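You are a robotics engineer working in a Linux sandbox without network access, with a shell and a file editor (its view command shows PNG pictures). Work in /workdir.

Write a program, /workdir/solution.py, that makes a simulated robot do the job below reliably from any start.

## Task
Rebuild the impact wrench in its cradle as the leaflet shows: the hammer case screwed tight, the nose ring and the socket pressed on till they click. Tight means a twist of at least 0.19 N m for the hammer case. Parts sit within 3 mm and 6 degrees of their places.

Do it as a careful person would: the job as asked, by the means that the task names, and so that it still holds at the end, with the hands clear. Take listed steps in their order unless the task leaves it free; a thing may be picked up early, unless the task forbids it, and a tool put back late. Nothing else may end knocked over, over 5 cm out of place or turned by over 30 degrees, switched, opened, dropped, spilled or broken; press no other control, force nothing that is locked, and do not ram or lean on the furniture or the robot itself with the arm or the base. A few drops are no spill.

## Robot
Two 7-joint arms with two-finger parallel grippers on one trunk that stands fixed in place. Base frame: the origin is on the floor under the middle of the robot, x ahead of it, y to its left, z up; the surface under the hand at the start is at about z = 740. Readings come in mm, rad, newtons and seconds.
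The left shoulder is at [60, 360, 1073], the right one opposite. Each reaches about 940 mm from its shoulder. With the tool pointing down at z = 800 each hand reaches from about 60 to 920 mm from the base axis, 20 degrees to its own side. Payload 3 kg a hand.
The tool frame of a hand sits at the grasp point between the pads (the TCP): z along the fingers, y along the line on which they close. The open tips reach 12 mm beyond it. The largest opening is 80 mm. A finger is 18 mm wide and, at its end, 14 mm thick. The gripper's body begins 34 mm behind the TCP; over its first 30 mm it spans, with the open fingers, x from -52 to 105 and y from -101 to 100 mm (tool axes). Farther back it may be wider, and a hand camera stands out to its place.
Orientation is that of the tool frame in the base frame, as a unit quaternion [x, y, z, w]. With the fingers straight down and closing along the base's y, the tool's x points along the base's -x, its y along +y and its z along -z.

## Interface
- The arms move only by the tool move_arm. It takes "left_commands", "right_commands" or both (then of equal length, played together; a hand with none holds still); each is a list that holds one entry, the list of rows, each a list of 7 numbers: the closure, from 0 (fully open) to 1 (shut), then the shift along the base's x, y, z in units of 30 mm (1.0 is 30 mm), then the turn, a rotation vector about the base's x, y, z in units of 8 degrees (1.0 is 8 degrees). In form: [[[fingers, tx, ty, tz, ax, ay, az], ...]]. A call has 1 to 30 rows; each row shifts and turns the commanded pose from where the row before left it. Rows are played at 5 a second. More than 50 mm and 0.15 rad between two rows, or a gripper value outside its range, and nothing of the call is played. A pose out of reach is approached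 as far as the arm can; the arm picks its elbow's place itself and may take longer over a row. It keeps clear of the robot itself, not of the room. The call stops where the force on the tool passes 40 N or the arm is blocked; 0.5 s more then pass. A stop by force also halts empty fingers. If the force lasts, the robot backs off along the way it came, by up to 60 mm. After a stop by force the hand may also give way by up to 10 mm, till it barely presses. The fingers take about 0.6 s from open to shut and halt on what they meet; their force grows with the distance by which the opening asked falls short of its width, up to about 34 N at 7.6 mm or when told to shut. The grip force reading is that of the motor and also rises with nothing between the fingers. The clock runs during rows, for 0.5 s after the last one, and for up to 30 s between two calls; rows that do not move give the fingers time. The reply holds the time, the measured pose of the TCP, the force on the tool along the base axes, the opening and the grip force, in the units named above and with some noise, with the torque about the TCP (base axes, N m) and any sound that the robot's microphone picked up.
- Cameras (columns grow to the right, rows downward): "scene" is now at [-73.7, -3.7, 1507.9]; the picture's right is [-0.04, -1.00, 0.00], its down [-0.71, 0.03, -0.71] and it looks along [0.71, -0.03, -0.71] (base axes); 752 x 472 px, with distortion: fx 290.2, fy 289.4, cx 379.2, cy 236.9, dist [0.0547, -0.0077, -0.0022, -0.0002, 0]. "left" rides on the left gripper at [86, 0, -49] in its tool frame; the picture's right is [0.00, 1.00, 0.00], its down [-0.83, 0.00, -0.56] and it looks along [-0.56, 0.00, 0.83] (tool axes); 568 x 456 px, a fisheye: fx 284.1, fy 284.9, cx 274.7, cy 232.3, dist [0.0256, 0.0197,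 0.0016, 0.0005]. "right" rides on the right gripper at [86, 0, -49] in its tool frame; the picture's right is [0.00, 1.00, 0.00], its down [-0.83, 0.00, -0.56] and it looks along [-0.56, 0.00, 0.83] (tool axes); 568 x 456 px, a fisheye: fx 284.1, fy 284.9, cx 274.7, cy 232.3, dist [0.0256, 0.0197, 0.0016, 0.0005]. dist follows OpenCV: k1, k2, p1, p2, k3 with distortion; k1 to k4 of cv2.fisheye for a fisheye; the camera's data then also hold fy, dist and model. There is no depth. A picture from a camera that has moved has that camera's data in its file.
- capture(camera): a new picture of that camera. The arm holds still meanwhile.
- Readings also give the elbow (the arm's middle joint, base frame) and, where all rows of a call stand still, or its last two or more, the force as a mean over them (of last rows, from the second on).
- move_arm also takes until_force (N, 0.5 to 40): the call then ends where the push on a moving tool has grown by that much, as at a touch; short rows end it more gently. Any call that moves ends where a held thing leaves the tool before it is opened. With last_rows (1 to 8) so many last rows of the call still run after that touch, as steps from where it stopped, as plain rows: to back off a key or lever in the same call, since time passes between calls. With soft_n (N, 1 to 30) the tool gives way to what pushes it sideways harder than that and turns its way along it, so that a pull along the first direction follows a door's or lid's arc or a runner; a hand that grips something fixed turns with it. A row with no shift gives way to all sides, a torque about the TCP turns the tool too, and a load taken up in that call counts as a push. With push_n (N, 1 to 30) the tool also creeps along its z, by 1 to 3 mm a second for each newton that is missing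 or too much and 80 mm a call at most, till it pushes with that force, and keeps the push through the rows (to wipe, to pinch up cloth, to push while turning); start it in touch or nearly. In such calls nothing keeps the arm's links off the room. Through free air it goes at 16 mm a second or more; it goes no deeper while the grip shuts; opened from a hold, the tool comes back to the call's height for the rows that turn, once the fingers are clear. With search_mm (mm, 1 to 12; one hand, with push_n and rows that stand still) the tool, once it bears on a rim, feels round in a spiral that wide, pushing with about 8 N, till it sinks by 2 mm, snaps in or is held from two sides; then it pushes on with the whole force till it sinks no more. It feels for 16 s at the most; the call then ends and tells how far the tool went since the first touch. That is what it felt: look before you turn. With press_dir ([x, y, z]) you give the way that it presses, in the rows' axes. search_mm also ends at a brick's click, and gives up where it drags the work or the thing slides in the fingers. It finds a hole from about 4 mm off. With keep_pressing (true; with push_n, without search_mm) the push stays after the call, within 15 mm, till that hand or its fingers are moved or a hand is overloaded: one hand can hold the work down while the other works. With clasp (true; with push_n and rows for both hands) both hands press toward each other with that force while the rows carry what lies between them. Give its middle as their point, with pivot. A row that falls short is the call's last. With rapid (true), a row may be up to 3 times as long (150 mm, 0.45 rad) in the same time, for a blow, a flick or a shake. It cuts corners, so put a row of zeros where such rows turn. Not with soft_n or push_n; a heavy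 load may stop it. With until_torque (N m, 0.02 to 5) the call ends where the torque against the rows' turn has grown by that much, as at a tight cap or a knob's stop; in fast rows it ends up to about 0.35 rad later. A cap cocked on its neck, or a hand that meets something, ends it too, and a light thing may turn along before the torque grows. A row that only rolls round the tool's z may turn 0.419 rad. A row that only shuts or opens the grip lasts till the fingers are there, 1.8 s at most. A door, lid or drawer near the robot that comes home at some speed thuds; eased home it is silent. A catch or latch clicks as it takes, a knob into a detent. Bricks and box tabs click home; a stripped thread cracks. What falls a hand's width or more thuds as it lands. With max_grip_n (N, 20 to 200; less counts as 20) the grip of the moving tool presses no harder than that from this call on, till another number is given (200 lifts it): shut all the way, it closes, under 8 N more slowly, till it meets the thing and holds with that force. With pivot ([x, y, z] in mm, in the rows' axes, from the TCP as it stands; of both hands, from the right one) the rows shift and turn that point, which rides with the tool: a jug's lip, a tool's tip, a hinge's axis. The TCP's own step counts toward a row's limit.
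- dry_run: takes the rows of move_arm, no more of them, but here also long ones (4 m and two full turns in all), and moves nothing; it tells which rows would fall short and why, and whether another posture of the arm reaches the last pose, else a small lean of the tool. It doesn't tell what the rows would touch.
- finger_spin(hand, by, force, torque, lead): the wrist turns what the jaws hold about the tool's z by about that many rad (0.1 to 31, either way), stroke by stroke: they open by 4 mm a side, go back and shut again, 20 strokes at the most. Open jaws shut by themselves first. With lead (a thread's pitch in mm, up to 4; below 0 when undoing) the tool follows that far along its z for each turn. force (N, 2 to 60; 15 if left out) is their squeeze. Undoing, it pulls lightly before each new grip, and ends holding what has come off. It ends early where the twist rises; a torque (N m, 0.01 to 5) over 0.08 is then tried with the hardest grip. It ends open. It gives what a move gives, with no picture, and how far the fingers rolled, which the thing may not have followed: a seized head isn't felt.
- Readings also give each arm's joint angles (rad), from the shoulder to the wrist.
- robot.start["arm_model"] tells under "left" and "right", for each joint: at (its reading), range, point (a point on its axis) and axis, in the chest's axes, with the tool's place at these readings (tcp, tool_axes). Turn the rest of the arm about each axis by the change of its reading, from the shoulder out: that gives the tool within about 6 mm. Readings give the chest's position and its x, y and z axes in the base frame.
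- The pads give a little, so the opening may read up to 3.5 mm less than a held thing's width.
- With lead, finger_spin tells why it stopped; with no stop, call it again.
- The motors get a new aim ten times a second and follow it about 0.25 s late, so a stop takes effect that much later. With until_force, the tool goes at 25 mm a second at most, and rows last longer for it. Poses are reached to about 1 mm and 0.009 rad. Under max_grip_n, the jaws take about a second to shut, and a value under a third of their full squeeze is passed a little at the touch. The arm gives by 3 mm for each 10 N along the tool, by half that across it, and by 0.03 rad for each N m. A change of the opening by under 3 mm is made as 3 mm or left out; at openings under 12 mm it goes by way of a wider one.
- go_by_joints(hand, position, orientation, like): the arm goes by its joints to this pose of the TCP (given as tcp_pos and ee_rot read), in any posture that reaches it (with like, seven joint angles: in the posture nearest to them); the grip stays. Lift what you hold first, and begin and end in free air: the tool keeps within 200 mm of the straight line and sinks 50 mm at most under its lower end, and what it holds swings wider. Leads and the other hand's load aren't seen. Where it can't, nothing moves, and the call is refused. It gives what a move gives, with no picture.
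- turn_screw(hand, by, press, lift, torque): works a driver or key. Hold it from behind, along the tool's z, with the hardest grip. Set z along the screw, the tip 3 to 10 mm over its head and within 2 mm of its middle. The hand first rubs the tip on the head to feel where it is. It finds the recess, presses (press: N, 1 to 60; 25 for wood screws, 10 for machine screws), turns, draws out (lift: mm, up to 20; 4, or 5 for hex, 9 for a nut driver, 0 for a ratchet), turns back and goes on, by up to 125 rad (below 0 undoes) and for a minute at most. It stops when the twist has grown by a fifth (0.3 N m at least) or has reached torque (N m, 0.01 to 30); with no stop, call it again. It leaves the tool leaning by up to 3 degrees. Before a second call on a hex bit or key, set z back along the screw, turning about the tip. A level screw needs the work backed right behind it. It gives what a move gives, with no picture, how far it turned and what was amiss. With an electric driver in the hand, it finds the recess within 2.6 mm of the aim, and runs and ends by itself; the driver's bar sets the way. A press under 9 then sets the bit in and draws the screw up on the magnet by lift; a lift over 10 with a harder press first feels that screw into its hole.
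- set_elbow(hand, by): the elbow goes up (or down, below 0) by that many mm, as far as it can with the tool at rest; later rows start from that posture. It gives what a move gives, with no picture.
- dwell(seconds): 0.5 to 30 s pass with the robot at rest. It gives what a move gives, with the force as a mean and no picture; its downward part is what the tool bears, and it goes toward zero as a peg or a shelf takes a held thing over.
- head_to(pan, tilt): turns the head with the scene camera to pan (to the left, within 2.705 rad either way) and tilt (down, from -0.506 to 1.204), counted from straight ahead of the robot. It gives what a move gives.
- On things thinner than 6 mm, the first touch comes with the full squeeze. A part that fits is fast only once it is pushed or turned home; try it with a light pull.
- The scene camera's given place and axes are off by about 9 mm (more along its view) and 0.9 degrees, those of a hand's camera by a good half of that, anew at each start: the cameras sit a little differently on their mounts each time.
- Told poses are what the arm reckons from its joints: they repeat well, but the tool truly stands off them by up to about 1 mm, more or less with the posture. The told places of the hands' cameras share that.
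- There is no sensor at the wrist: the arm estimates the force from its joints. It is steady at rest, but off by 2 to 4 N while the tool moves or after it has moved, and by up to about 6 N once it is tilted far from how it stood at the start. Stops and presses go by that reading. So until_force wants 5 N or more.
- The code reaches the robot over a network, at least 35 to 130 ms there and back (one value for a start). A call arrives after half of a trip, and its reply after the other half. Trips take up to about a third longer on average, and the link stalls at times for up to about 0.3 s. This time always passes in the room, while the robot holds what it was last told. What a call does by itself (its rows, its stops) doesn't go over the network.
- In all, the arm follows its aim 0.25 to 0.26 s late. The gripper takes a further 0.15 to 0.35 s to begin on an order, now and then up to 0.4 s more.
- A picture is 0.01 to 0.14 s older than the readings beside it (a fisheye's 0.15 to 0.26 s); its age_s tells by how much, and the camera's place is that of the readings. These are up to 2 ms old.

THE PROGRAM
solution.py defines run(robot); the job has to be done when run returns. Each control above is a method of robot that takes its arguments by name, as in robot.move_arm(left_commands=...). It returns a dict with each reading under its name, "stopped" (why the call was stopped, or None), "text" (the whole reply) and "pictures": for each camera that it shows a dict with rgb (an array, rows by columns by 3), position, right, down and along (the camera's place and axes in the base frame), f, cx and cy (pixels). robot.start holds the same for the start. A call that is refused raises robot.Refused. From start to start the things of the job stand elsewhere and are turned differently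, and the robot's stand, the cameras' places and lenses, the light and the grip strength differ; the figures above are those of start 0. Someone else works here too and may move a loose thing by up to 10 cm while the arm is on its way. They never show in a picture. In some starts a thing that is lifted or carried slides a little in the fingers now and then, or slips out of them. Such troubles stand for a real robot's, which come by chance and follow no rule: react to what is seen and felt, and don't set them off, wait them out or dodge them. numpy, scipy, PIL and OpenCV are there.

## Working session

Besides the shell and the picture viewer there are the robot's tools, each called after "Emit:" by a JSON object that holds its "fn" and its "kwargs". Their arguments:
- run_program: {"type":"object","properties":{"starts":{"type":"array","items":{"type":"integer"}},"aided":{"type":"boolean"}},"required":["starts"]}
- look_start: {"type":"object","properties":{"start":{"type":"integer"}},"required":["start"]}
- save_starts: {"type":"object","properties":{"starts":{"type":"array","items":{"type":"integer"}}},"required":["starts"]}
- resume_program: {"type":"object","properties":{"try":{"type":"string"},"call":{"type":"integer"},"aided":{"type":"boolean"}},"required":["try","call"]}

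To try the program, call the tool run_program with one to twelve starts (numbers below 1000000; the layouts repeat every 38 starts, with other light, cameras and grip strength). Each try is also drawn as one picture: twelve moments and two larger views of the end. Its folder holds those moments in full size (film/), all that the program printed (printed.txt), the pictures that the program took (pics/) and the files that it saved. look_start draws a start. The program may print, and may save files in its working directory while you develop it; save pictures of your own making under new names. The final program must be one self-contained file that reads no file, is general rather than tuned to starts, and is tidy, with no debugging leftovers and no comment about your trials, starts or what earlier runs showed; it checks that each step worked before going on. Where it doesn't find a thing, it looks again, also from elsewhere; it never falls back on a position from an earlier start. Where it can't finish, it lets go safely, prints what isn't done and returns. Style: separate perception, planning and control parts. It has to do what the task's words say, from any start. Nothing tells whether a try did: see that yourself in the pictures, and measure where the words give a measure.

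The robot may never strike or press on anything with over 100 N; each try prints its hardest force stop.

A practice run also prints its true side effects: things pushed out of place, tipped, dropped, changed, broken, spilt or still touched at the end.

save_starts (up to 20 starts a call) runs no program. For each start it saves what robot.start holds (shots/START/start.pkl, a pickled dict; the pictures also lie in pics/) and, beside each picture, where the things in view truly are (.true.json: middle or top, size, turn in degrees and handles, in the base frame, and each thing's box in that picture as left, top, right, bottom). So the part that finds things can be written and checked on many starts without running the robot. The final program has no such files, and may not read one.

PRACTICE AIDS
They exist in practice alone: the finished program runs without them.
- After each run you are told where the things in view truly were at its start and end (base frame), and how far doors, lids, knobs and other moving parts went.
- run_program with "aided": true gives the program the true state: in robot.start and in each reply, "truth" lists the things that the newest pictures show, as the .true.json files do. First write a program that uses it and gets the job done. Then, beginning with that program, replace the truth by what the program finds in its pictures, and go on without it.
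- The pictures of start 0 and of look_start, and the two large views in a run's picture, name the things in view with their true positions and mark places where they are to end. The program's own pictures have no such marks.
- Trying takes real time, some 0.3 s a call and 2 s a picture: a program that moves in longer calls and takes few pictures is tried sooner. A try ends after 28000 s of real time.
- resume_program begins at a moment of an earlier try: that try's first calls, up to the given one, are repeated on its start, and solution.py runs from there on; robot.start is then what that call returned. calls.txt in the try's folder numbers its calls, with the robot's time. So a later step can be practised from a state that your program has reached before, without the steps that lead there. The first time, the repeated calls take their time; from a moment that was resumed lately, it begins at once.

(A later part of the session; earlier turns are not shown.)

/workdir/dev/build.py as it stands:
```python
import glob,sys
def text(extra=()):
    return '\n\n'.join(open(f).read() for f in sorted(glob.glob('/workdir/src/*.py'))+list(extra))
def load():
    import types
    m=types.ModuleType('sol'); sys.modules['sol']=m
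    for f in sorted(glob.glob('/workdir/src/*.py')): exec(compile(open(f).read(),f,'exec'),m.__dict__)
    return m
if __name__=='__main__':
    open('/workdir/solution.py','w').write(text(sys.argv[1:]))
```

Emit:
{"fn": "run_program", "kwargs": {"starts": [159,160,161,162,163,164,165,166,167,168]}}

```text
start 159: the program ran to its end; ended at 1087 s after 429 calls; force stops 0; side effects: none; picture: runs/060_start159/film.png
truly, at the start (base frame, mm): copper wound stator middle [575.0, 361.0, 762.0], turned -125.0 degrees; magnet rotor middle [626.0, 113.0, 752.0], turned -5.0 degrees; bearing plate middle [606.0, 217.0, 755.0], turned -60.0 degrees; planet carrier middle [673.0, 205.0, 758.0], turned -10.0 degrees; brass planet gear middle [780.0, 329.0, 758.0], turned -92.0 degrees; brass planet gear middle [789.0, 288.0, 758.0], turned -92.0 degrees; brass planet gear middle [778.0, 251.0, 758.0], turned -92.0 degrees; ring gear middle [841.0, 255.0, 752.0], turned -75.0 degrees; cam shaft middle [785.0, 165.0, 774.0], turned -105.0 degrees; brass spring seat middle [630.0, -200.0, 761.0], turned -90.0 degrees; blue spring middle [760.0, -148.0, 755.0], turned -124.0 degrees; impact hammer middle [527.0, -333.0, 755.0], turned 101.0 degrees; winged anvil middle [693.0, -149.0, 768.0], turned 171.0 degrees; white thrust washer middle [697.0, -262.0, 758.0], turned -90.0 degrees; hammer case middle [893.0, -118.0, 769.0], turned -148.0 degrees; rubber nose ring middle [775.0, -310.0, 754.0], turned -90.0 degrees
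truly, at the end (base frame, mm): hammer case middle [665.0, 0.0, 852.0], turned -38.0 degrees; rubber nose ring middle [665.0, 0.0, 894.0], turned -75.0 degrees; black nut socket middle [666.0, 0.0, 920.0], turned 95.0 degrees; motor parts board middle [703.0, 260.0, 751.0], turned -92.0 degrees; hammer parts board middle [700.0, -265.0, 751.0], turned -90.0 degrees; stripped wrench body middle [734.0, 0.0, 805.0], turned -90.0 degrees; service cradle middle [740.0, 0.0, 767.0], turned -90.0 degrees; wrench leaflet middle [1032.0, -64.0, 873.0], turned -97.0 degrees
Trying again: the spring has moved.
The wrench is rebuilt.

start 160: the program ran to its end; ended at 969 s after 376 calls; force stops 0; side effects: none; picture: runs/060_start160/film.png
truly, at the start (base frame, mm): copper wound stator middle [553.0, 319.0, 760.0], turned 93.0 degrees; magnet rotor middle [745.0, 424.0, 753.0], turned -2.0 degrees; bearing plate middle [627.0, 148.0, 752.0], turned -66.0 degrees; planet carrier middle [820.0, 365.0, 758.0], turned -153.0 degrees; brass planet gear middle [775.0, 335.0, 758.0], turned -90.0 degrees; brass planet gear middle [785.0, 295.0, 758.0], turned -90.0 degrees; brass planet gear middle [775.0, 257.0, 758.0], turned -90.0 degrees; ring gear middle [699.0, 209.0, 756.0], turned -100.0 degrees; cam shaft middle [647.0, 327.0, 774.0], turned -177.0 degrees; brass spring seat middle [630.0, -200.0, 761.0], turned -90.0 degrees; blue spring middle [555.0, -198.0, 751.0], turned 162.0 degrees; impact hammer middle [616.0, -429.0, 755.0], turned 65.0 degrees; winged anvil middle [844.0, -349.0, 761.0], turned 150.0 degrees; white thrust washer middle [697.0, -262.0, 758.0], turned -90.0 degrees; hammer case middle [788.0, -251.0, 778.0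], turned 2.0 degrees; rubber nose ring middle [569.0, -288.0, 753.0], turned -170.0 degrees
truly, at the end (base frame, mm): hammer case middle [665.0, 0.0, 852.0], turned -66.0 degrees; rubber nose ring middle [665.0, 0.0, 894.0], turned -125.0 degrees; black nut socket middle [665.0, 0.0, 920.0], turned -82.0 degrees; hammer parts board middle [700.0, -265.0, 751.0], turned -90.0 degrees; motor parts board middle [701.0, 265.0, 751.0], turned -90.0 degrees; stripped wrench body middle [733.0, 0.0, 805.0], turned -90.0 degrees; service cradle middle [740.0, 0.0, 767.0], turned -90.0 degrees; wrench leaflet middle [1039.0, 48.0, 873.0], turned -75.0 degrees
The wrench is rebuilt.

start 161: the program ran to its end; ended at 1225 s after 492 calls; force stops 0; side effects: none; picture: runs/060_start161/film.png
truly, at the start (base frame, mm): copper wound stator middle [593.0, 254.0, 765.0], turned -72.0 degrees; magnet rotor middle [602.0, 171.0, 781.0], turned 102.0 degrees; bearing plate middle [748.0, 94.0, 755.0], turned -126.0 degrees; planet carrier middle [680.0, 285.0, 754.0], turned 47.0 degrees; brass planet gear middle [775.0, 235.0, 758.0], turned -90.0 degrees; brass planet gear middle [785.0, 195.0, 758.0], turned -90.0 degrees; brass planet gear middle [775.0, 157.0, 758.0], turned -90.0 degrees; ring gear middle [835.0, 100.0, 753.0], turned -45.0 degrees; cam shaft middle [646.0, 80.0, 774.0], turned -15.0 degrees; brass spring seat middle [630.0, -300.0, 761.0], turned -90.0 degrees; blue spring middle [768.0, -348.0, 760.0], turned 166.0 degrees; impact hammer middle [578.0, -439.0, 764.0], turned -94.0 degrees; winged anvil middle [694.0, -260.0, 771.0], turned -13.0 degrees; white thrust washer middle [697.0, -362.0, 758.0], turned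 -90.0 degrees; hammer case middle [749.0, -235.0, 774.0], turned 142.0 degrees; rubber nose ring middle [775.0, -410.0, 754.0], turned -90.0 degrees
truly, at the end (base frame, mm): hammer case middle [666.0, -100.0, 852.0], turned 122.0 degrees; rubber nose ring middle [666.0, -100.0, 894.0], turned -66.0 degrees; black nut socket middle [666.0, -100.0, 920.0], turned -91.0 degrees; motor parts board middle [698.0, 166.0, 751.0], turned -90.0 degrees; hammer parts board middle [701.0, -366.0, 751.0], turned -90.0 degrees; stripped wrench body middle [734.0, -100.0, 805.0], turned -90.0 degrees; service cradle middle [740.0, -100.0, 767.0], turned -90.0 degrees; wrench leaflet middle [1020.0, -108.0, 873.0], turned -93.0 degrees
Trying again: the fingers do not hold the planet carrier.
Trying again: the fingers do not hold the planet gear.
The wrench is rebuilt.

start 162: the program ran to its end; ended at 1058 s after 414 calls; force stops 0; side effects: none; picture: runs/060_start162/film.png
truly, at the start (base frame, mm): copper wound stator middle [669.0, 358.0, 765.0], turned -41.0 degrees; magnet rotor middle [593.0, 277.0, 781.0], turned 35.0 degrees; bearing plate middle [699.0, 167.0, 755.0], turned 47.0 degrees; planet carrier middle [624.0, 186.0, 758.0], turned -6.0 degrees; brass planet gear middle [775.0, 335.0, 758.0], turned -90.0 degrees; brass planet gear middle [785.0, 295.0, 758.0], turned -90.0 degrees; brass planet gear middle [775.0, 257.0, 758.0], turned -90.0 degrees; ring gear middle [832.0, 359.0, 752.0], turned 80.0 degrees; cam shaft middle [555.0, 355.0, 769.0], turned -130.0 degrees; brass spring seat middle [630.0, -200.0, 761.0], turned -90.0 degrees; blue spring middle [671.0, -147.0, 755.0], turned 78.0 degrees; impact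 hammer middle [636.0, -343.0, 764.0], turned 11.0 degrees; winged anvil middle [727.0, -201.0, 770.0], turned -5.0 degrees; white thrust washer middle [697.0, -262.0, 758.0], turned -90.0 degrees; hammer case middle [814.0, -186.0, 778.0], turned -99.0 degrees; rubber nose ring middle [775.0, -310.0, 754.0], turned -90.0 degrees
truly, at the end (base frame, mm): hammer case middle [665.0, 0.0, 852.0], turned -111.0 degrees; rubber nose ring middle [665.0, 0.0, 894.0], turned -80.0 degrees; black nut socket middle [665.0, -1.0, 920.0], turned 86.0 degrees; hammer parts board middle [699.0, -264.0, 751.0], turned -90.0 degrees; motor parts board middle [700.0, 264.0, 751.0], turned -90.0 degrees; stripped wrench body middle [733.0, 0.0, 805.0], turned -90.0 degrees; service cradle middle [740.0, 0.0, 767.0], turned -90.0 degrees; wrench leaflet middle [1020.0, 117.0, 873.0], turned -85.0 degrees
Trying again: the fingers do not hold the ring gear.
The wrench is rebuilt.

start 163: the program ran to its end; ended at 1327 s after 521 calls; force stops 0; side effects: none; picture: runs/060_start163/film.png
truly, at the start (base frame, mm): copper wound stator middle [846.0, 338.0, 760.0], turned -100.0 degrees; magnet rotor middle [646.0, 169.0, 781.0], turned -1.0 degrees; bearing plate middle [601.0, 338.0, 755.0], turned -60.0 degrees; planet carrier middle [565.0, 178.0, 755.0], turned -111.0 degrees; brass planet gear middle [775.0, 335.0, 758.0], turned -90.0 degrees; brass planet gear middle [785.0, 295.0, 758.0], turned -90.0 degrees; brass planet gear middle [775.0, 257.0, 758.0], turned -90.0 degrees; ring gear middle [762.0, 150.0, 753.0], turned 78.0 degrees; cam shaft middle [709.0, 391.0, 769.0], turned -15.0 degrees; brass spring seat middle [658.0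, -189.0, 761.0], turned -99.0 degrees; blue spring middle [834.0, -384.0, 756.0], turned 45.0 degrees; impact hammer middle [585.0, -362.0, 760.0], turned 132.0 degrees; winged anvil middle [610.0, -147.0, 770.0], turned -20.0 degrees; white thrust washer middle [715.0, -260.0, 758.0], turned -99.0 degrees; hammer case middle [827.0, -180.0, 778.0], turned -108.0 degrees; rubber nose ring middle [555.0, -294.0, 745.0], turned -88.0 degrees
truly, at the end (base frame, mm): bearing plate middle [664.0, 0.0, 811.0], turned -44.0 degrees; ring gear middle [664.0, 0.0, 823.0], turned 124.0 degrees; cam shaft middle [664.0, 1.0, 856.0], turned 29.0 degrees; brass spring seat middle [664.0, 2.0, 840.0], turned -144.0 degrees; blue spring middle [664.0, 2.0, 850.0], turned 97.0 degrees; impact hammer middle [664.0, 2.0, 864.0], turned 89.0 degrees; winged anvil middle [665.0, 1.0, 894.0], turned -90.0 degrees; white thrust washer middle [664.0, 1.0, 881.0], turned -97.0 degrees; hammer case middle [970.0, -253.0, 769.0], turned 158.0 degrees; rubber nose ring middle [555.0, -294.0, 745.0], turned -88.0 degrees; black nut socket middle [720.0, -394.0, 754.0], turned 8.0 degrees; motor parts board middle [700.0, 265.0, 751.0], turned -90.0 degrees; hammer parts board middle [718.0, -264.0, 751.0], turned -99.0 degrees; stripped wrench body middle [733.0, 0.0, 805.0], turned -90.0 degrees; service cradle middle [740.0, 0.0, 767.0], turned -90.0 degrees; wrench leaflet middle [1039.0, 30.0, 873.0], turned -90.0 degrees
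Trying again: the fingers do not hold the hammer case.
Trying again: the hammer case cannot be taken as it lies.
Trying again: the hammer case cannot be taken as it lies.
Trying again: the hammer case cannot be taken as it lies.
Trying again: the hammer case cannot be taken as it lies.
Trying again: the hammer case cannot be taken as it lies.
Trying again: the hammer case cannot be taken as it lies.
Trying again: the hammer case cannot be taken as it lies.
Trying again: the hammer case cannot be taken as it lies.
Trying again: the hammer case cannot be taken as it lies.
Trying again: the hammer case cannot be taken as it lies.
Trying again: the hammer case cannot be taken as it lies.
Trying again: the hammer case cannot be taken as it lies.
Trying again: the hammer case cannot be taken as it lies.
Trying again: the hammer case cannot be taken as it lies.
Trying again: the hammer case cannot be taken as it lies.
Trying again: the hammer case cannot be taken as it lies.
Trying again: the hammer case cannot be taken as it lies.
Trying again: the hammer case cannot be taken as it lies.
Trying again: the hammer case cannot be taken as it lies.
Trying again: the hammer case cannot be taken as it lies.
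Trying again: the hammer case cannot be taken as it lies.
Trying again: the hammer case cannot be taken as it lies.
Trying again: the hammer case cannot be taken as it lies.
Stopping: the hammer case could not be built in. Not built in: hammer case, nose ring, socket.

start 164: the program ran to its end; ended at 1361 s after 537 calls; force stops 0; side effects: none; picture: runs/060_start164/film.png
truly, at the start (base frame, mm): copper wound stator middle [797.0, 327.0, 756.0], turned 111.0 degrees; magnet rotor middle [590.0, 224.0, 781.0], turned -112.0 degrees; bearing plate middle [701.0, 60.0, 755.0], turned -137.0 degrees; planet carrier middle [598.0, 60.0, 758.0], turned 133.0 degrees; brass planet gear middle [788.0, 223.0, 758.0], turned -92.0 degrees; brass planet gear middle [796.0, 183.0, 758.0], turned -92.0 degrees; brass planet gear middle [785.0, 145.0, 758.0], turned -92.0 degrees; ring gear middle [841.0, 74.0, 753.0], turned -117.0 degrees; cam shaft middle [676.0, 113.0, 774.0], turned 16.0 degrees; brass spring seat middle [630.0, -300.0, 761.0], turned -90.0 degrees; blue spring middle [729.0, -314.0, 760.0], turned -84.0 degrees; impact hammer middle [525.0, -435.0, 755.0], turned -172.0 degrees; winged anvil middle [556.0, -243.0, 761.0], turned 83.0 degrees; white thrust washer middle [697.0, -362.0, 758.0], turned -90.0 degrees; hammer case middle [893.0, -232.0, 769.0], turned 57.0 degrees; rubber nose ring middle [775.0, -410.0, 754.0], turned -90.0 degrees
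truly, at the end (base frame, mm): hammer case middle [666.0, -100.0, 852.0], turned 96.0 degrees; rubber nose ring middle [666.0, -100.0, 894.0], turned -76.0 degrees; black nut socket middle [666.0, -99.0, 920.0], turned -100.0 degrees; motor parts board middle [709.0, 158.0, 751.0], turned -91.0 degrees; hammer parts board middle [700.0, -365.0, 751.0], turned -90.0 degrees; stripped wrench body middle [734.0, -99.0, 805.0], turned -90.0 degrees; service cradle middle [740.0, -100.0, 767.0], turned -90.0 degrees; wrench leaflet middle [1035.0, -138.0, 873.0], turned -95.0 degrees
Trying again: the fingers do not hold the stator.
Trying again: the fingers do not hold the planet gear.
Trying again: the planet gear cannot be taken as it lies.
Trying again: the planet gear cannot be taken as it lies.
The wrench is rebuilt.

start 165: the program ran to its end; ended at 957 s after 385 calls; force stops 0; side effects: none; picture: runs/060_start165/film.png
truly, at the start (base frame, mm): copper wound stator middle [831.0, 272.0, 761.0], turned -34.0 degrees; magnet rotor middle [838.0, 141.0, 772.0], turned -158.0 degrees; bearing plate middle [624.0, 66.0, 755.0], turned 25.0 degrees; planet carrier middle [695.0, 256.0, 758.0], turned 6.0 degrees; brass planet gear middle [775.0, 235.0, 758.0], turned -90.0 degrees; brass planet gear middle [785.0, 195.0, 758.0], turned -90.0 degrees; brass planet gear middle [775.0, 157.0, 758.0], turned -90.0 degrees; ring gear middle [728.0, 43.0, 752.0], turned 119.0 degrees; cam shaft middle [706.0, 116.0, 774.0], turned 113.0 degrees; brass spring seat middle [630.0, -300.0, 761.0], turned -90.0 degrees; blue spring middle [844.0, -304.0, 751.0], turned -102.0 degrees; impact hammer middle [567.0, -440.0, 762.0], turned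 -121.0 degrees; winged anvil middle [560.0, -353.0, 767.0], turned 70.0 degrees; white thrust washer middle [697.0, -362.0, 758.0], turned -90.0 degrees; hammer case middle [759.0, -292.0, 778.0], turned -176.0 degrees; rubber nose ring middle [799.0, -402.0, 754.0], turned 153.0 degrees
truly, at the end (base frame, mm): hammer case middle [665.0, -100.0, 852.0], turned -127.0 degrees; rubber nose ring middle [665.0, -100.0, 894.0], turned 161.0 degrees; black nut socket middle [666.0, -100.0, 920.0], turned -90.0 degrees; hammer parts board middle [700.0, -365.0, 751.0], turned -90.0 degrees; motor parts board middle [700.0, 165.0, 751.0], turned -90.0 degrees; stripped wrench body middle [733.0, -100.0, 805.0], turned -90.0 degrees; service cradle middle [740.0, -100.0, 767.0], turned -90.0 degrees; wrench leaflet middle [1033.0, -194.0, 873.0], turned -90.0 degrees
The wrench is rebuilt.

start 166: the program ran to its end; ended at 1230 s after 476 calls; force stops 0; side effects: none; picture: runs/060_start166/film.png
truly, at the start (base frame, mm): copper wound stator middle [588.0, 173.0, 765.0], turned 11.0 degrees; magnet rotor middle [644.0, 409.0, 752.0], turned -178.0 degrees; bearing plate middle [766.0, 163.0, 755.0], turned 120.0 degrees; planet carrier middle [560.0, 325.0, 754.0], turned 167.0 degrees; brass planet gear middle [775.0, 335.0, 758.0], turned -90.0 degrees; brass planet gear middle [785.0, 295.0, 758.0], turned -90.0 degrees; brass planet gear middle [775.0, 257.0, 758.0], turned -90.0 degrees; ring gear middle [843.0, 191.0, 752.0], turned 167.0 degrees; cam shaft middle [738.0, 197.0, 774.0], turned 119.0 degrees; brass spring seat middle [630.0, -200.0, 761.0], turned -90.0 degrees; blue spring middle [579.0, -182.0, 760.0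], turned -82.0 degrees; impact hammer middle [580.0, -421.0, 755.0], turned 103.0 degrees; winged anvil middle [843.0, -174.0, 761.0], turned -163.0 degrees; white thrust washer middle [697.0, -262.0, 758.0], turned -90.0 degrees; hammer case middle [768.0, -202.0, 778.0], turned -168.0 degrees; rubber nose ring middle [806.0, -315.0, 754.0], turned -138.0 degrees
truly, at the end (base frame, mm): hammer case middle [666.0, 0.0, 852.0], turned -125.0 degrees; rubber nose ring middle [666.0, 0.0, 894.0], turned -133.0 degrees; black nut socket middle [666.0, 0.0, 920.0], turned 2.0 degrees; motor parts board middle [700.0, 265.0, 751.0], turned -90.0 degrees; hammer parts board middle [700.0, -265.0, 751.0], turned -90.0 degrees; stripped wrench body middle [734.0, 1.0, 805.0], turned -90.0 degrees; service cradle middle [740.0, 0.0, 767.0], turned -90.0 degrees; wrench leaflet middle [1026.0, -113.0, 873.0], turned -86.0 degrees
The wrench is rebuilt.

start 167: the program ran to its end; ended at 1098 s after 431 calls; force stops 1, the hardest at 40 N; side effects: none; picture: runs/060_start167/film.png
truly, at the start (base frame, mm): copper wound stator middle [567.0, 376.0, 760.0], turned 141.0 degrees; magnet rotor middle [608.0, 179.0, 781.0], turned 12.0 degrees; bearing plate middle [571.0, 283.0, 751.0], turned 144.0 degrees; planet carrier middle [666.0, 300.0, 758.0], turned -92.0 degrees; brass planet gear middle [787.0, 329.0, 758.0], turned -93.0 degrees; brass planet gear middle [795.0, 288.0, 758.0], turned -93.0 degrees; brass planet gear middle [783.0, 251.0, 758.0], turned -93.0 degrees; ring gear middle [723.0, 162.0, 756.0], turned -99.0 degrees; cam shaft middle [694.0, 388.0, 765.0], turned -79.0 degrees; brass spring seat middle [621.0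, -190.0, 761.0], turned -91.0 degrees; blue spring middle [775.0, -243.0, 760.0], turned -111.0 degrees; impact hammer middle [596.0, -371.0, 761.0], turned 77.0 degrees; winged anvil middle [716.0, -120.0, 749.0], turned -23.0 degrees; white thrust washer middle [687.0, -253.0, 758.0], turned -91.0 degrees; hammer case middle [837.0, -177.0, 774.0], turned 0.0 degrees; rubber nose ring middle [590.0, -291.0, 754.0], turned -133.0 degrees
truly, at the end (base frame, mm): hammer case middle [666.0, 0.0, 852.0], turned 164.0 degrees; rubber nose ring middle [666.0, 0.0, 894.0], turned -139.0 degrees; black nut socket middle [666.0, 0.0, 920.0], turned -93.0 degrees; hammer parts board middle [690.0, -256.0, 751.0], turned -91.0 degrees; motor parts board middle [708.0, 263.0, 751.0], turned -93.0 degrees; stripped wrench body middle [734.0, 1.0, 805.0], turned -90.0 degrees; service cradle middle [740.0, 0.0, 767.0], turned -90.0 degrees; wrench leaflet middle [1020.0, -37.0, 873.0], turned -85.0 degrees
Trying again: the fingers do not hold the anvil.
The wrench is rebuilt.

start 168: the program ran to its end; ended at 1012 s after 413 calls; force stops 0; side effects: none; picture: runs/060_start168/film.png
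truly, at the start (base frame, mm): copper wound stator middle [556.0, 182.0, 761.0], turned 144.0 degrees; magnet rotor middle [838.0, 216.0, 772.0], turned 121.0 degrees; bearing plate middle [625.0, 90.0, 751.0], turned 175.0 degrees; planet carrier middle [692.0, 340.0, 749.0], turned -4.0 degrees; brass planet gear middle [775.0, 285.0, 758.0], turned -90.0 degrees; brass planet gear middle [785.0, 245.0, 758.0], turned -90.0 degrees; brass planet gear middle [775.0, 207.0, 758.0], turned -90.0 degrees; ring gear middle [706.0, 276.0, 756.0], turned 74.0 degrees; cam shaft middle [640.0, 157.0, 774.0], turned -107.0 degrees; brass spring seat middle [630.0, -250.0, 761.0], turned -90.0 degrees; blue spring middle [566.0, -241.0, 756.0], turned -33.0 degrees; impact hammer middle [599.0, -391.0, 764.0], turned -25.0 degrees; winged anvil middle [541.0, -320.0, 749.0], turned 111.0 degrees; white thrust washer middle [697.0, -312.0, 758.0], turned -90.0 degrees; hammer case middle [785.0, -221.0, 778.0], turned -153.0 degrees; rubber nose ring middle [757.0, -337.0, 754.0], turned -18.0 degrees
truly, at the end (base frame, mm): hammer case middle [666.0, -50.0, 852.0], turned -134.0 degrees; rubber nose ring middle [666.0, -50.0, 894.0], turned -13.0 degrees; black nut socket middle [666.0, -49.0, 920.0], turned -93.0 degrees; motor parts board middle [700.0, 215.0, 751.0], turned -90.0 degrees; hammer parts board middle [700.0, -315.0, 751.0], turned -90.0 degrees; stripped wrench body middle [734.0, -50.0, 805.0], turned -90.0 degrees; service cradle middle [740.0, -50.0, 767.0], turned -90.0 degrees; wrench leaflet middle [1034.0, -30.0, 873.0], turned -92.0 degrees
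Trying again: the fingers do not hold the stator.
The wrench is rebuilt.
```

View /workdir/runs/060_start163/film.png

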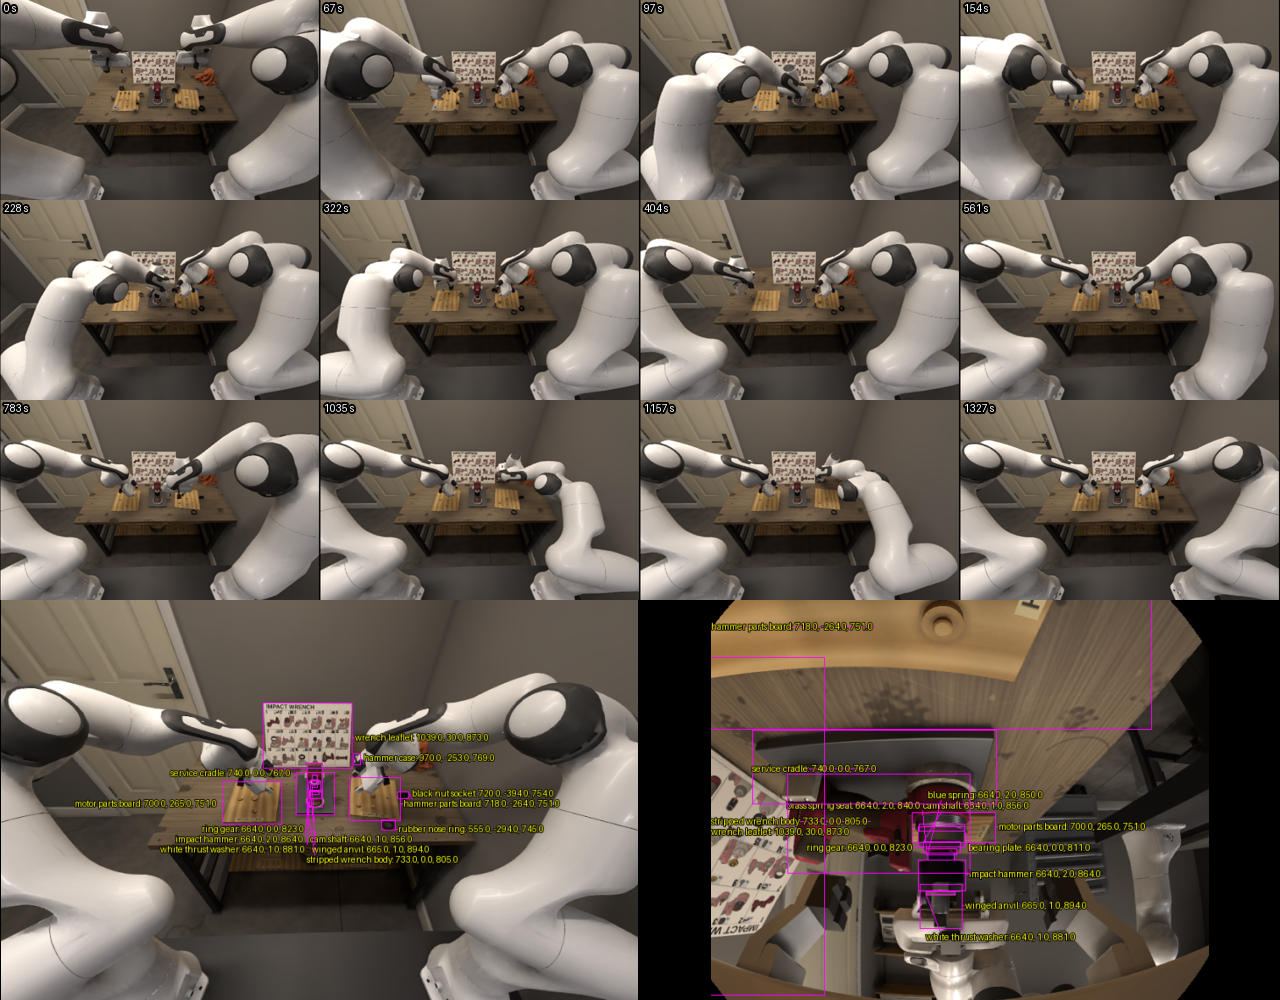

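View /workdir/runs/060_start167/film.png

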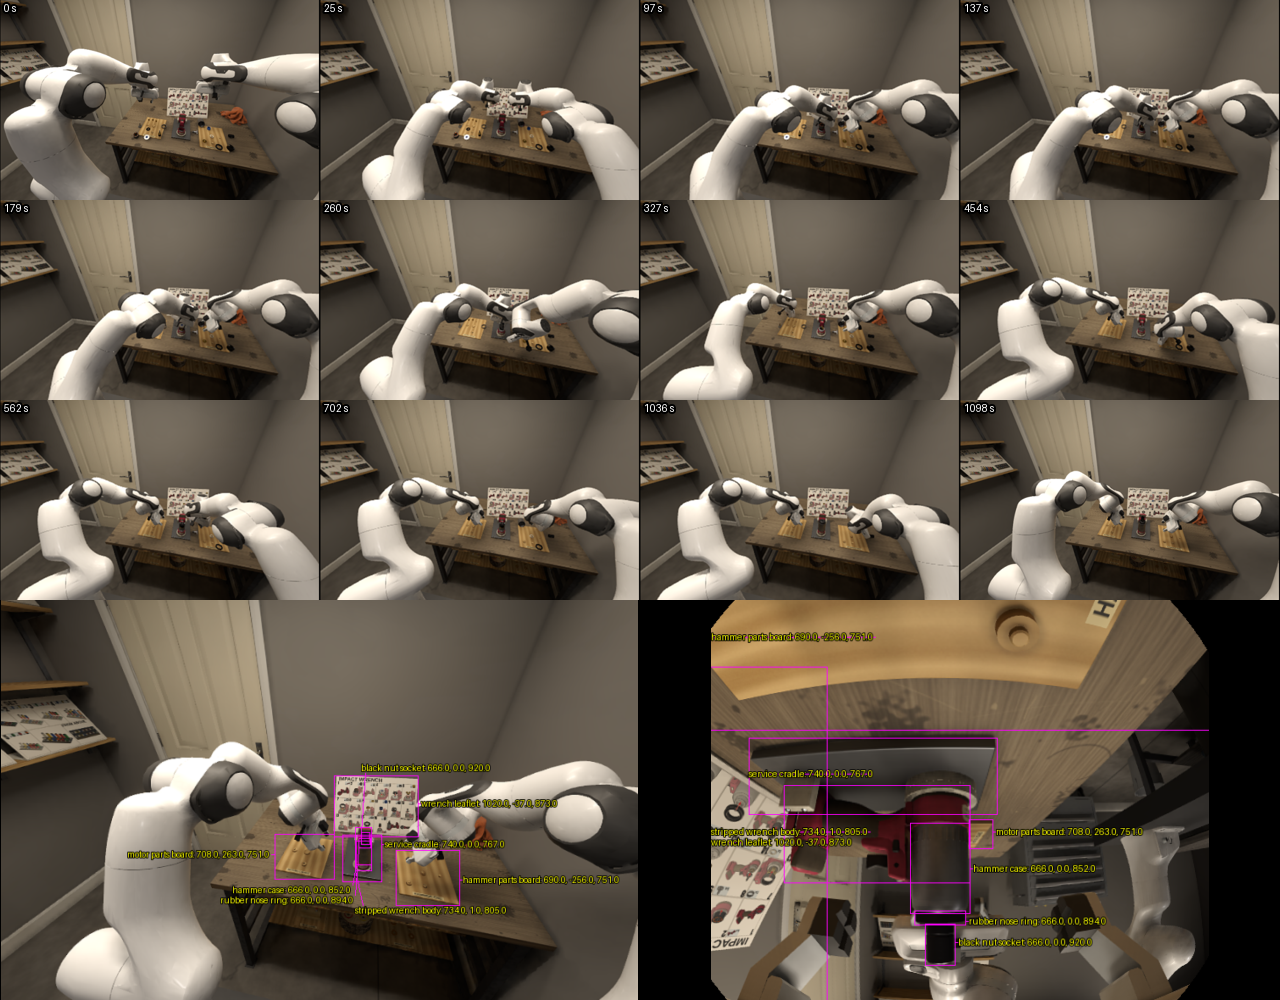

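```bash
cd /workdir && ls runs/060_start163 && wc -l runs/060_start163/calls.txt && tail -5 runs/060_start163/calls.txt | cut -c1-250; cat dev/sh.sh; cat dev/ts.py | head -40
```

```text
calls.txt
film
film.png
pics
printed.txt
solution.py
521 runs/060_start163/calls.txt
517 1310.3 s move_arm
518 1310.4 s capture
519 1315.5 s move_arm
520 1315.6 s capture
521 1326.9 s move_arm
#!/bin/bash
# sh.sh RUN FROM TO: log between calls
d=$(ls -d /workdir/runs/$1 /workdir/runs/$1* 2>/dev/null | grep -x "/workdir/runs/$1" | head -1); d=${d:-$(ls -d /workdir/runs/$1* | tail -1)}
awk -v a=$2 -v b=$3 '/^   #/{n=substr($1,2)+0} /^STEP/{for(i=1;i<=NF;i++) if($i=="call") n=$(i+1)+0} n>=a && n<=b' $d/log.txt | grep -v "^     reg\|^  housing" | sed "s/move_a //;s/'until_force'/uf/;s/   */ /g;s/; the commanded pose is now the measured one//;s/\[ /[/g" | cut -c1-${4:-150}
# contact sheet of a run's tiles: ts.py RUN from to [tag]
import sys,glob,cv2,numpy as np
d=(glob.glob(f'/workdir/runs/{sys.argv[1]}') or sorted(glob.glob(f'/workdir/runs/{sys.argv[1]}*')))[-1]; a,b=int(sys.argv[2]),int(sys.argv[3]); tag=sys.argv[4:] 
F=[f for f in sorted(glob.glob(d+'/t0*.png')+glob.glob(d+'/t1*.png')) if a<=int(f.split('/')[-1][1:5])<=b and (not tag or any(t in f.split('/')[-1] for t in tag))]
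T=[cv2.imread(f) for f in F][:42]; c=min(7 if len(T)%7==0 else 6,len(T))
while len(T)%c: T.append(T[0]*0)
cv2.imwrite('/workdir/pics/a.png',np.vstack([np.hstack(T[i:i+c]) for i in range(0,len(T),c)]))
```

```bash
cd /workdir && grep -l "do not hold the hammer case" runs/0[3-6]*/printed.txt | tr '\n' ' '; echo; ls runs | awk -F_ '$1>=30' | wc -l; cat dev/wrap.py | head -120; cat dev/cfg.sh
```

```text
runs/060_start163/printed.txt 
189


# ---------------------------------------------------------------- development wrapper
import os,sys,json,pickle,time,traceback,resource
np.set_printoptions(precision=2,suppress=True,linewidth=170)
CFG=json.load(open('/workdir/dev/cfg.json')) if os.path.exists('/workdir/dev/cfg.json') else {}
LOG=open('log.txt','w',buffering=1); T0=time.time()
import builtins
def log(*a,**k): builtins.print(*a,file=LOG,**k)
BY={p.name:p for p in STEPS}
def pp(P): return f'{P.p} t{P.tilt:.1f}@{heading(P.axis):.0f} y{P.yaw:.1f}'
class Proxy:
    def __init__(s,r): s._r=r; s.n=CFG.get('call',0); s.start=r.start; s.Refused=r.Refused; s.truth={}
    def __getattr__(s,name):
        f=getattr(s._r,name)
        def g(**k):
            rep=f(**k); s.n+=1
            for t in rep.get('truth') or []: s.truth[t['name'],len([1 for x in rep['truth'][:rep['truth'].index(t)] if x['name']==t['name']])]=t
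            if name!='capture':
                h=k.get('hand') or ('left' if 'left_commands' in k else 'right'); rows=len(k.get(h+'_commands',[[]])[0])
                o={a:b for a,b in k.items() if not a.endswith('commands') and a not in('hand','like','position','orientation')}
                extra={a:b for a,b in rep.items() if not a.startswith(('left','right','chest','head')) and a not in('clock','text','pictures','truth') and not a.startswith(('stopped','hardest','stops so'))}
                if name=='dry_run': log(f'   #{s.n} dry',rep['text'][:300])
                else: log(f"   #{s.n} {name[:6]} {h[0]}{rows} {o or ''} {np.array(rep[h+'_tcp_pos'])} F{np.array(rep[h+'_contact_force'])} w{rep[h+'_gripper_width']} E{rep[h+'_elbow'][1]:.0f},{rep[h+'_elbow'][2]:.0f} q{rep[h+'_joint angles'][4]:.1f},{rep[h+'_joint angles'][5]:.1f}",(rep['stopped'] or '').replace('the force on the tool changed by as much as was asked; the commanded pose now lies on the row\'s line, as far along as the tool got','touch'),extra or '')
                if name not in('move_arm','dry_run','go_by_joints') or k.get('until_force',0)>20: log('      ',rep['text'].split('head pan')[-1][:400].replace('\n',' | '))
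            return rep
        return g
def tile(v,c,s,pts=None,n=280,gamma=.65):
    c=np.array(c,float); z=unit(c-v.eye); x=unit(np.cross(z,UP)); y=np.cross(z,x)
    a=np.linspace(-s,s,n); uv=v.project(c+a[None,:,None]*x+a[:,None,None]*y)
    im=(255*(sample(v.rgb,uv,cv2.INTER_CUBIC)[...,::-1]/255.)**gamma).astype(np.uint8).copy()
    for P,col in zip(pts or [],((0,255,0),(0,255,255))):
        d=P-v.eye; d=d*(np.linalg.norm(c-v.eye)/(d@z))[:,None]; q=(np.c_[d@x,d@y]/s+1)/2*(n-1)
        for p in q: cv2.circle(im,(int(p[0]*8),int(p[1]*8)),6,col,-1,cv2.LINE_AA,3)
    return im
TILES=[]; JOB=None
def pack(v): return dict(rgb=cv2.imencode('.png',v.rgb)[1],focal=v.focal,centre=v.centre,dist=v.dist,tool=(v.tool.R,v.tool.p),camera=(v.camera.R,v.camera.p),opening=v.opening,table_tone=v.table_tone)
def names(solids):
    key={id(p.shape):p.name for p in STEPS}; key.update({id(HOUSING):'HOUSING',id(HANDLE):'HANDLE',id(BASE_PLATE):'BASE_PLATE',id(PALM):'PALM',id(BOARDS['left']):'left',id(BOARDS['right']):'right',id(LEAFLET):'LEAFLET'})
    return [(key.get(id(s)) or float(2*s.boxes[3,0,1]-14),p.R,p.p) for s,p in solids]
def record(tag,views,t,screens,**more):
    n=JOB.robot.n; log(f'  {tag} {t.part.name[:7]} {pp(t.pose)} s{t.score:.2f}')
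    pickle.dump(dict(views=[pack(v) for v in views],part=t.part.name,pose=(t.pose.R,t.pose.p),screens=names(screens),score=t.score,**more),open(f'v{n:04d}_{tag}.pkl','wb'))
    for v in views:
        im=tile(v,t.middle,t.part.shape.radius*1.15+8,[visible_edges(v,t.part.shape,t.pose,3.,screens)[0]],n=220)
        cv2.putText(im,f'{n} {tag} {t.score:.2f}',(2,12),0,.45,(255,255,255),1); cv2.imwrite(f't{n:04d}_{tag}_{views.index(v)}.png',im)
def hook(name,after):
    f=globals()[name]
    def g(*a,**k):
        t=time.time(); r=f(*a,**k); g.time+=time.time()-t; after(r,*a,**k); return r
    g.time=0; globals()[name]=g
def caller(): return sys._getframe(3).f_code.co_name
hook('recognise',lambda r,v,t,a,b,sc:record('rec',v,r,sc,prior=(t.pose.R,t.pose.p)))
hook('refit',lambda r,v,t,sc,*a,**k:caller() in('recognise','fit_seated','review','<genexpr>','square_turn') or record(caller()[:7],v,r,sc,prior=(t.pose.R,t.pose.p)))
hook('fit_seated',lambda r,v,part,home,sc:(record('seated',v,r,sc,prior=(home.R,home.p)),log('     off',r.pose.p-home.p)))
def _held(r,v,part,held,sc):
    record('held',v,r,sc,held=(held.R,held.p)); e=v[0].tool@held
    log('     slid',(r.middle-e(part.shape.middle))@v[0].tool.R,np.degrees(Rotation.from_matrix(r.pose.R@e.R.T).as_rotvec())@v[0].tool.R)
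hook('fit_held',_held)
_reg=register
def register(v,*a):
    e=v.eye; s=_reg(v,*a); log(f'     reg {v.eye-e} s{s:.2f}'); return s
hook("slide_of",lambda r,*a:r.any() and log("  MISHAP? work slid",r))
hook('best_shove',lambda r,*a:log('  shove',r and (r.tool.p,r.opening,r.shift)))
hook('best_plan',lambda r,arm,*a:log('  plan',r and f'cost {r.cost:.1f} grasp {r.grasp.tool.p} lean {lean_of(r.grasp.tool):.0f} yaw {arm.wrist_turn(r.grasp.tool)[0]:.0f} home {pp(r.setting.home)} fall {r.setting.fall:.1f}'))
hook('find_parts',lambda r,*a,**k:[log('  found',t.part.name,t.middle.round(),f't{t.pose.tilt:.0f} s{t.score:.2f}') for t in r])
hook('square_turn',lambda r,v,p:(record('square',v[:1],p,[]),log('  square',np.array(r))))
hook('fit_square',lambda r,v,a,sc:record('drive',v,r,sc,prior=(a.pose.R,a.pose.p)))
hook('groove_strength',lambda r,*a:log(f'  groove {r:.3f}'))
hook('plan_route',lambda r,a,g,f,rel:r is None and log('  NO ROUTE',a.posture,pp(a.aim),pp(f),a.best_posture(f,rel)) or r and r.stops and log('  swing',a.posture,'>',r.stops[-1][1]))
hook('find_board',lambda r,*a:log('  board',pp(r.pose),f's{r.score:.2f}'))
hook('reading_errors',lambda r,*a:log('  readings',*r))
hook('find_housing',lambda r,*a:log('  housing',pp(r.pose),r.score))
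_M=Mishap.__init__
def _init(s,*a): Exception.__init__(s,*a); log('  MISHAP',*a)
Mishap.__init__=_init
def save(job):
    b=job.bench; P=lambda p:(p.R,p.p); T=lambda L:[(t.part.name,t.pose.R,t.pose.p,t.score) for t in L]
    pickle.dump(dict(housing=P(b.housing),boards=[P(p) for _,p in b.grounds[:2]],leaflet=P(b.fixtures[2][1]),loose=T(b.loose),stack=T(b.stack),
        bare={k:(c[0,0],m) for k,(c,m) in b.bare.items()},
        arms={k:dict(mount=P(a.mount),aim=P(a.aim),offset=a.offset,bias=a.bias,told_shift=a.told_shift,asked_opening=a.asked_opening,table_tone=a.table_tone) for k,a in job.arms.items()},
        worker=job.worker.side,searches=job.searches,attempts=job.attempts,doubt=job.work_in_doubt,barred=[P(p) for p in b.barred],
        readings={k:v for k,v in job.arms['left'].readings.items() if k.startswith(('left','right'))}),open(f's{job.robot.n:04d}.pkl','wb'))
def restore(job,f):
    d=pickle.load(open(f,'rb')); T=lambda L:[Thing(BY[n],Pose(R,p),s) for n,R,p,s in L]
    b=job.bench=Bench(Pose(*d['housing']),{h:Pose(*p) for h,p in zip(SIDES,d['boards'])},Pose(*d['leaflet'])); b.loose=T(d['loose']); b.stack=T(d['stack'])
    for k,(c0,m) in d['bare'].items():
        b.bare[k]=c0+2.*np.dstack([*np.indices(m.shape),0*m]),m
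    job.arms['left'].readings.update(d['readings'])
    for k,a in job.arms.items():
        a.__dict__.update(d['arms'][k]); a.mount=Pose(*a.mount); a.aim=Pose(*a.aim)
        if 'closure' in d['arms'][k]: a.asked_opening=80*(1-a.closure)
    job.worker=job.arms[d.get('worker','left')]; job.searches=d.get('searches',0); job.attempts=d.get('attempts',0); job.work_in_doubt=d.get('doubt',False); b.barred+=[Pose(*p) for p in d.get('barred',[])]
    return b
class Halt(BaseException): pass
_adv=Job.advance
def advance(job):
    if not job.worker.load: save(job)
    log(f'STEP {len(job.bench.stack)} {job.bench.next_part.name} call {job.robot.n} t={time.time()-T0:.0f}s cpu={time.process_time():.0f}'+' DOUBT'*bool(job.work_in_doubt))
    if len(job.bench.stack)>=CFG.get('until',99): raise Halt
    return _adv(job)
Job.advance=advance
_mb=map_bench
def map_bench(arms,views,red):
    b=_mb(arms,views,red); pickle.dump({k:[pack(v) for v in V] for k,V in views.items()},open('views.pkl','wb')); return b
_rv=Bench.review
def review(b,side,views):
    pickle.dump({side:[pack(v) for v in views]},open(f'views{JOB.robot.n:04d}.pkl','wb')); log('  SEARCH',side,[p.name for p in b.missing]); return _rv(b,side,views)
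Bench.review=review
_Job=Job.__init__
def _j(job,robot):
    global JOB; JOB=job; _Job(job,robot)
Job.__init__=_j
if 'state' in CFG: survey=lambda *a:restore(JOB,CFG['state'])
_run=run; _print=builtins.print
def print(*a):
    log('PRINT',*a)
    if isinstance(sys.exc_info()[1],ValueError): log('MISHAP VALUEERROR',*traceback.format_exc().split('\n')[-7:],sep='\n')
    if not a[0].startswith('Trying'): _print(a[0][:150])
def run(robot):
#!/bin/bash
# cfg.sh [RUN CALL] [UNTIL]: set up resume (or a whole run) and build
cd /workdir
if [ -n "$2" ]; then d=runs/$1; [ -d $d ] || d=$(ls -d runs/$1* | tail -1); printf '{"state":"/workdir/%s/s%04d.pkl","call":%d,"until":%d}' $d $2 $2 ${3:-99} > dev/cfg.json; else echo "{\"until\":${1:-99}}" > dev/cfg.json; fi
python3 dev/build.py dev/wrap.py $X; python3 dev/lint.py | head; cat dev/cfg.json; date
```

```bash
cd /workdir && cat runs/0[4-6]*/printed.txt | grep -o "do not hold the [a-z ]*" | sort | uniq -c | sort -rn; ls runs | awk -F_ '$1>=40' | wc -l; ls runs/060_start163/pics | tail -75 | tr '\n' ' '
```

```text
      2 do not hold the stator
      2 do not hold the planet gear
      1 do not hold the ring gear
      1 do not hold the planet carrier
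      1 do not hold the hammer case
      1 do not hold the anvil
128
488_right.png 490_right.json 490_right.png 492_right.json 492_right.png 495_right.json 495_right.png 497_right.json 497_right.png 499_right.json 499_right.png 501_right.json 501_right.png 503_right.json 503_right.png 506_right.json 506_right.png 509_right.json 509_right.png 511_right.json 511_right.png 513_right.json 513_right.png 516_right.json 516_right.png 518_right.json 518_right.png 521_right.json 521_right.png 527_right.json 527_right.png 529_right.json 529_right.png 531_right.json 531_right.png 533_right.json 533_right.png 535_right.json 535_right.png 537_right.json 537_right.png 539_right.json 539_right.png 542_right.json 542_right.png 544_right.json 544_right.png 546_right.json 546_right.png 548_right.json 548_right.png 550_right.json 550_right.png 552_right.json 552_right.png 554_right.json 554_right.png 556_right.json 556_right.png 558_right.json 558_right.png 560_right.json 560_right.png 562_right.json 562_right.png 564_right.json 564_right.png 567_right.json 567_right.png 569_right.json 569_right.png 571_right.json 571_right.png 573_right.json 573_right.png 
```

```bash
cd /workdir && cat runs/0[3-5]*/log.txt | grep -o "MISHAP the fingers do not hold the [a-z ]*" | sort | uniq -c | sort -rn; ls runs/0[3-5]*/log.txt | wc -l; for f in $(grep -l "MISHAP the fingers do not hold the hammer case" runs/0[3-5]*/log.txt); do echo "== $f"; grep -B3 -A40 "MISHAP the fingers do not hold the hammer case" $f | grep -E "MISHAP|found hammer case|rec hammer|left the|no longer|slip" | cut -c1-220 | head -5; done
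```

```text
     14 MISHAP the fingers do not hold the socket
     14 MISHAP the fingers do not hold the planet gear
     14 MISHAP the fingers do not hold the cam shaft
     10 MISHAP the fingers do not hold the rotor
      9 MISHAP the fingers do not hold the stator
      9 MISHAP the fingers do not hold the ring gear
      6 MISHAP the fingers do not hold the hammer case
      5 MISHAP the fingers do not hold the spring
      5 MISHAP the fingers do not hold the anvil
      4 MISHAP the fingers do not hold the planet carrier
      4 MISHAP the fingers do not hold the hammer
      3 MISHAP the fingers do not hold the bearing plate
      2 MISHAP the fingers do not hold the nose ring
171
== runs/039_start58/log.txt
   #388 move_a r30  [ 805.5 -160.5  836.1] F[-0.7 -1.5  0.2] w5.0 E-283,1220 q-1.4,0.4 stopped in row 4 (right hand): the held thing left the tool; the commanded pose is now the measured one 
  MISHAP the fingers do not hold the hammer case
  found hammer case [ 864. -159.  768.] t92 s0.62
  rec hammer  [ 906.17 -179.01  770.07] t91.2@155 y154.6 s0.60
== runs/045_start87/log.txt
   #412 move_a r3  [ 518.1 -177.9  822.9] F[-2.4  1.9 -1.4] w46.4 E-281,1345 q2.0,0.2 stopped in row 3 (right hand): the held thing left the tool; the commanded pose is now the measured one 
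  MISHAP the fingers do not hold the hammer case
  found hammer case [652. -53. 770.] t92 s0.29
  rec hammer  [631.75   9.98 788.03] t101.1@-85 y-85.1 s0.28
  rec hammer  [607.76  -5.27 844.07] t84.8@0 y0.1 s0.49
== runs/049_start102/log.txt
   #397 go_by_ r0  [ 666.1 -401.6  854.8] F[ 0.8 -0.7  2.1] w47.7 E-362,1323 q1.2,0.3 stopped (right hand): the held thing left the tool; the commanded pose is now the measured one 
  MISHAP the fingers do not hold the hammer case
  found hammer case [ 671. -439.  768.] t91 s0.48
  rec hammer  [ 702.   -404.23  770.62] t92.3@-132 y-131.6 s0.49
== runs/057_start144/log.txt
   #331 go_by_ r0  [ 742.6 -175.7  934.6] F[-0.2  1.1  0.1] w23.9 E-319,1312 q-0.1,0.4 stopped (right hand): the held thing left the tool; the commanded pose is now the measured one {'heard': 'thud'}
  MISHAP the fingers do not hold the hammer case
  found hammer case [ 766. -121.  783.] t89 s0.61
  rec hammer  [ 763.15 -167.8   783.71] t90.0@87 y86.7 s0.68
== runs/057_start147/log.txt
   #405 move_a r20  [ 772.7 -235.8  813.5] F[-1.4  0.3  0.4] w0.0 E-319,1235 q1.0,0.6 stopped in row 8 (right hand): the held thing left the tool; the commanded pose is now the measured one 
  MISHAP the fingers do not hold the hammer case
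  found hammer case [ 751. -117.  770.] t91 s0.55
  rec hammer  [ 798.98 -118.41  770.12] t90.4@177 y177.0 s0.56
== runs/059_start157/log.txt
   #362 move_a r3  [ 789.4 -166.   832.8] F[ 0.5  0.3 -0.5] w28.6 E-249,1160 q-0.3,1.2 stopped in row 3 (right hand): the held thing left the tool; the commanded pose is now the measured one 
  MISHAP the fingers do not hold the hammer case
  found hammer case [751. -54. 769.] t91 s0.28
  rec hammer  [748.68 -79.29 772.48] t85.6@90 y90.2 s0.12
  rec hammer  [716.34 -18.67 849.66] t83.7@178 y177.5 s0.26
```

```bash
cd /workdir && sed -n 120,140p dev/wrap.py; d=$(ls -d runs/059_start157); n=$(grep -n "MISHAP the fingers do not hold the hammer case" $d/log.txt | head -1 | cut -d: -f1); sed -n "$((n-22)),$((n+3))p" $d/log.txt | cut -c1-260
```

```text
def run(robot):
    p=Proxy(robot)
    try: _run(p)
    except Halt: pass
    except Exception: log(*traceback.format_exc().split('\n')[-7:],sep='\n'); print(traceback.format_exc()[-120:])
    log(f'END call {p.n} t={time.time()-T0:.0f}s cpu={time.process_time():.0f} rss={resource.getrusage(0).ru_maxrss>>10}')
    if JOB.bench: log('stack',*[f'\n {t.part.name} {t.middle} t{t.pose.tilt:.1f}' for t in JOB.bench.stack])
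  plan None
  plan None
  plan None
  plan None
  plan None
  plan None
  plan None
  plan None
  plan None
  plan cost 9.7 grasp [ 789.66 -164.99  777.89] lean 22 yaw 48 home [ 941.1  -290.83  769.7 ] t90.0@161 y160.9 fall 0.0
  plan cost 6.8 grasp [ 866.51 -264.81  769.7 ] lean 52 yaw 161 home [665.01   0.56 805.53] t0.0@0 y59.9 fall 0.0
  swing [ 0.29  0.84 -0.05  1.27  0.04  1.03 -2.38] > [ 0.39  1.06 -0.05  0.99 -0.33  1.24 -0.34]
   #355 move_a r2  [ 786.9 -169.8  888.1] F[ 0.5  1.  -0.4] w70.7 E-281,1221 q0.0,1.0  
   #356 go_by_ r0  [ 787.7 -156.2  866.7] F[ 0.8 -0.1  0. ] w70.7 E-262,1188 q-0.2,1.1  
   #357 go_by_ r0  [ 789.5 -146.8  849.1] F[-0.5  0.3  0. ] w70.7 E-242,1155 q-0.3,1.2  
   #358 move_a r5  [ 788.8 -146.7  824.3] F[ 0.  -0.4  0. ] w70.7 E-241,1143 q-0.3,1.2  
  reach_f hammer  [ 755.6  -205.51  778.66] t90.8@50 y49.8 s0.54
   #360 move_a r15 {'until_force': 8} [ 790.2 -165.4  777.9] F[-0.1  0.8  0.1] w70.7 E-247,1123 q-0.3,1.1  
   #361 move_a r4  [ 790.2 -165.3  777.9] F[-0.4  1.   0. ] w58.0 E-247,1124 q-0.3,1.1  
  swing [ 0.37  1.16 -0.06  0.98 -0.34  1.14 -0.33] > [ 0.04  1.13  0.09  1.05  0.09  0.62 -2.77]
   #362 move_a r3  [ 789.4 -166.   832.8] F[ 0.5  0.3 -0.5] w28.6 E-249,1160 q-0.3,1.2 stopped in row 3 (right hand): the held thing left the tool; the commanded pose is now the measured one 
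   #363 move_a r4  [ 789.4 -165.9  832.9] F[ 0.5 -0.2 -0.4] w38.3 E-249,1160 q-0.3,1.2  
  MISHAP the fingers do not hold the hammer case
PRINT Trying again: the fingers do not hold the hammer case.
STEP 14 hammer case call 363 t=977s cpu=156
   #364 move_a r15  [ 576.  -134.8  921. ] F[ 2.1  0.6 -0.9] w79.9 E-296,1359 q-0.0,0.7  
```

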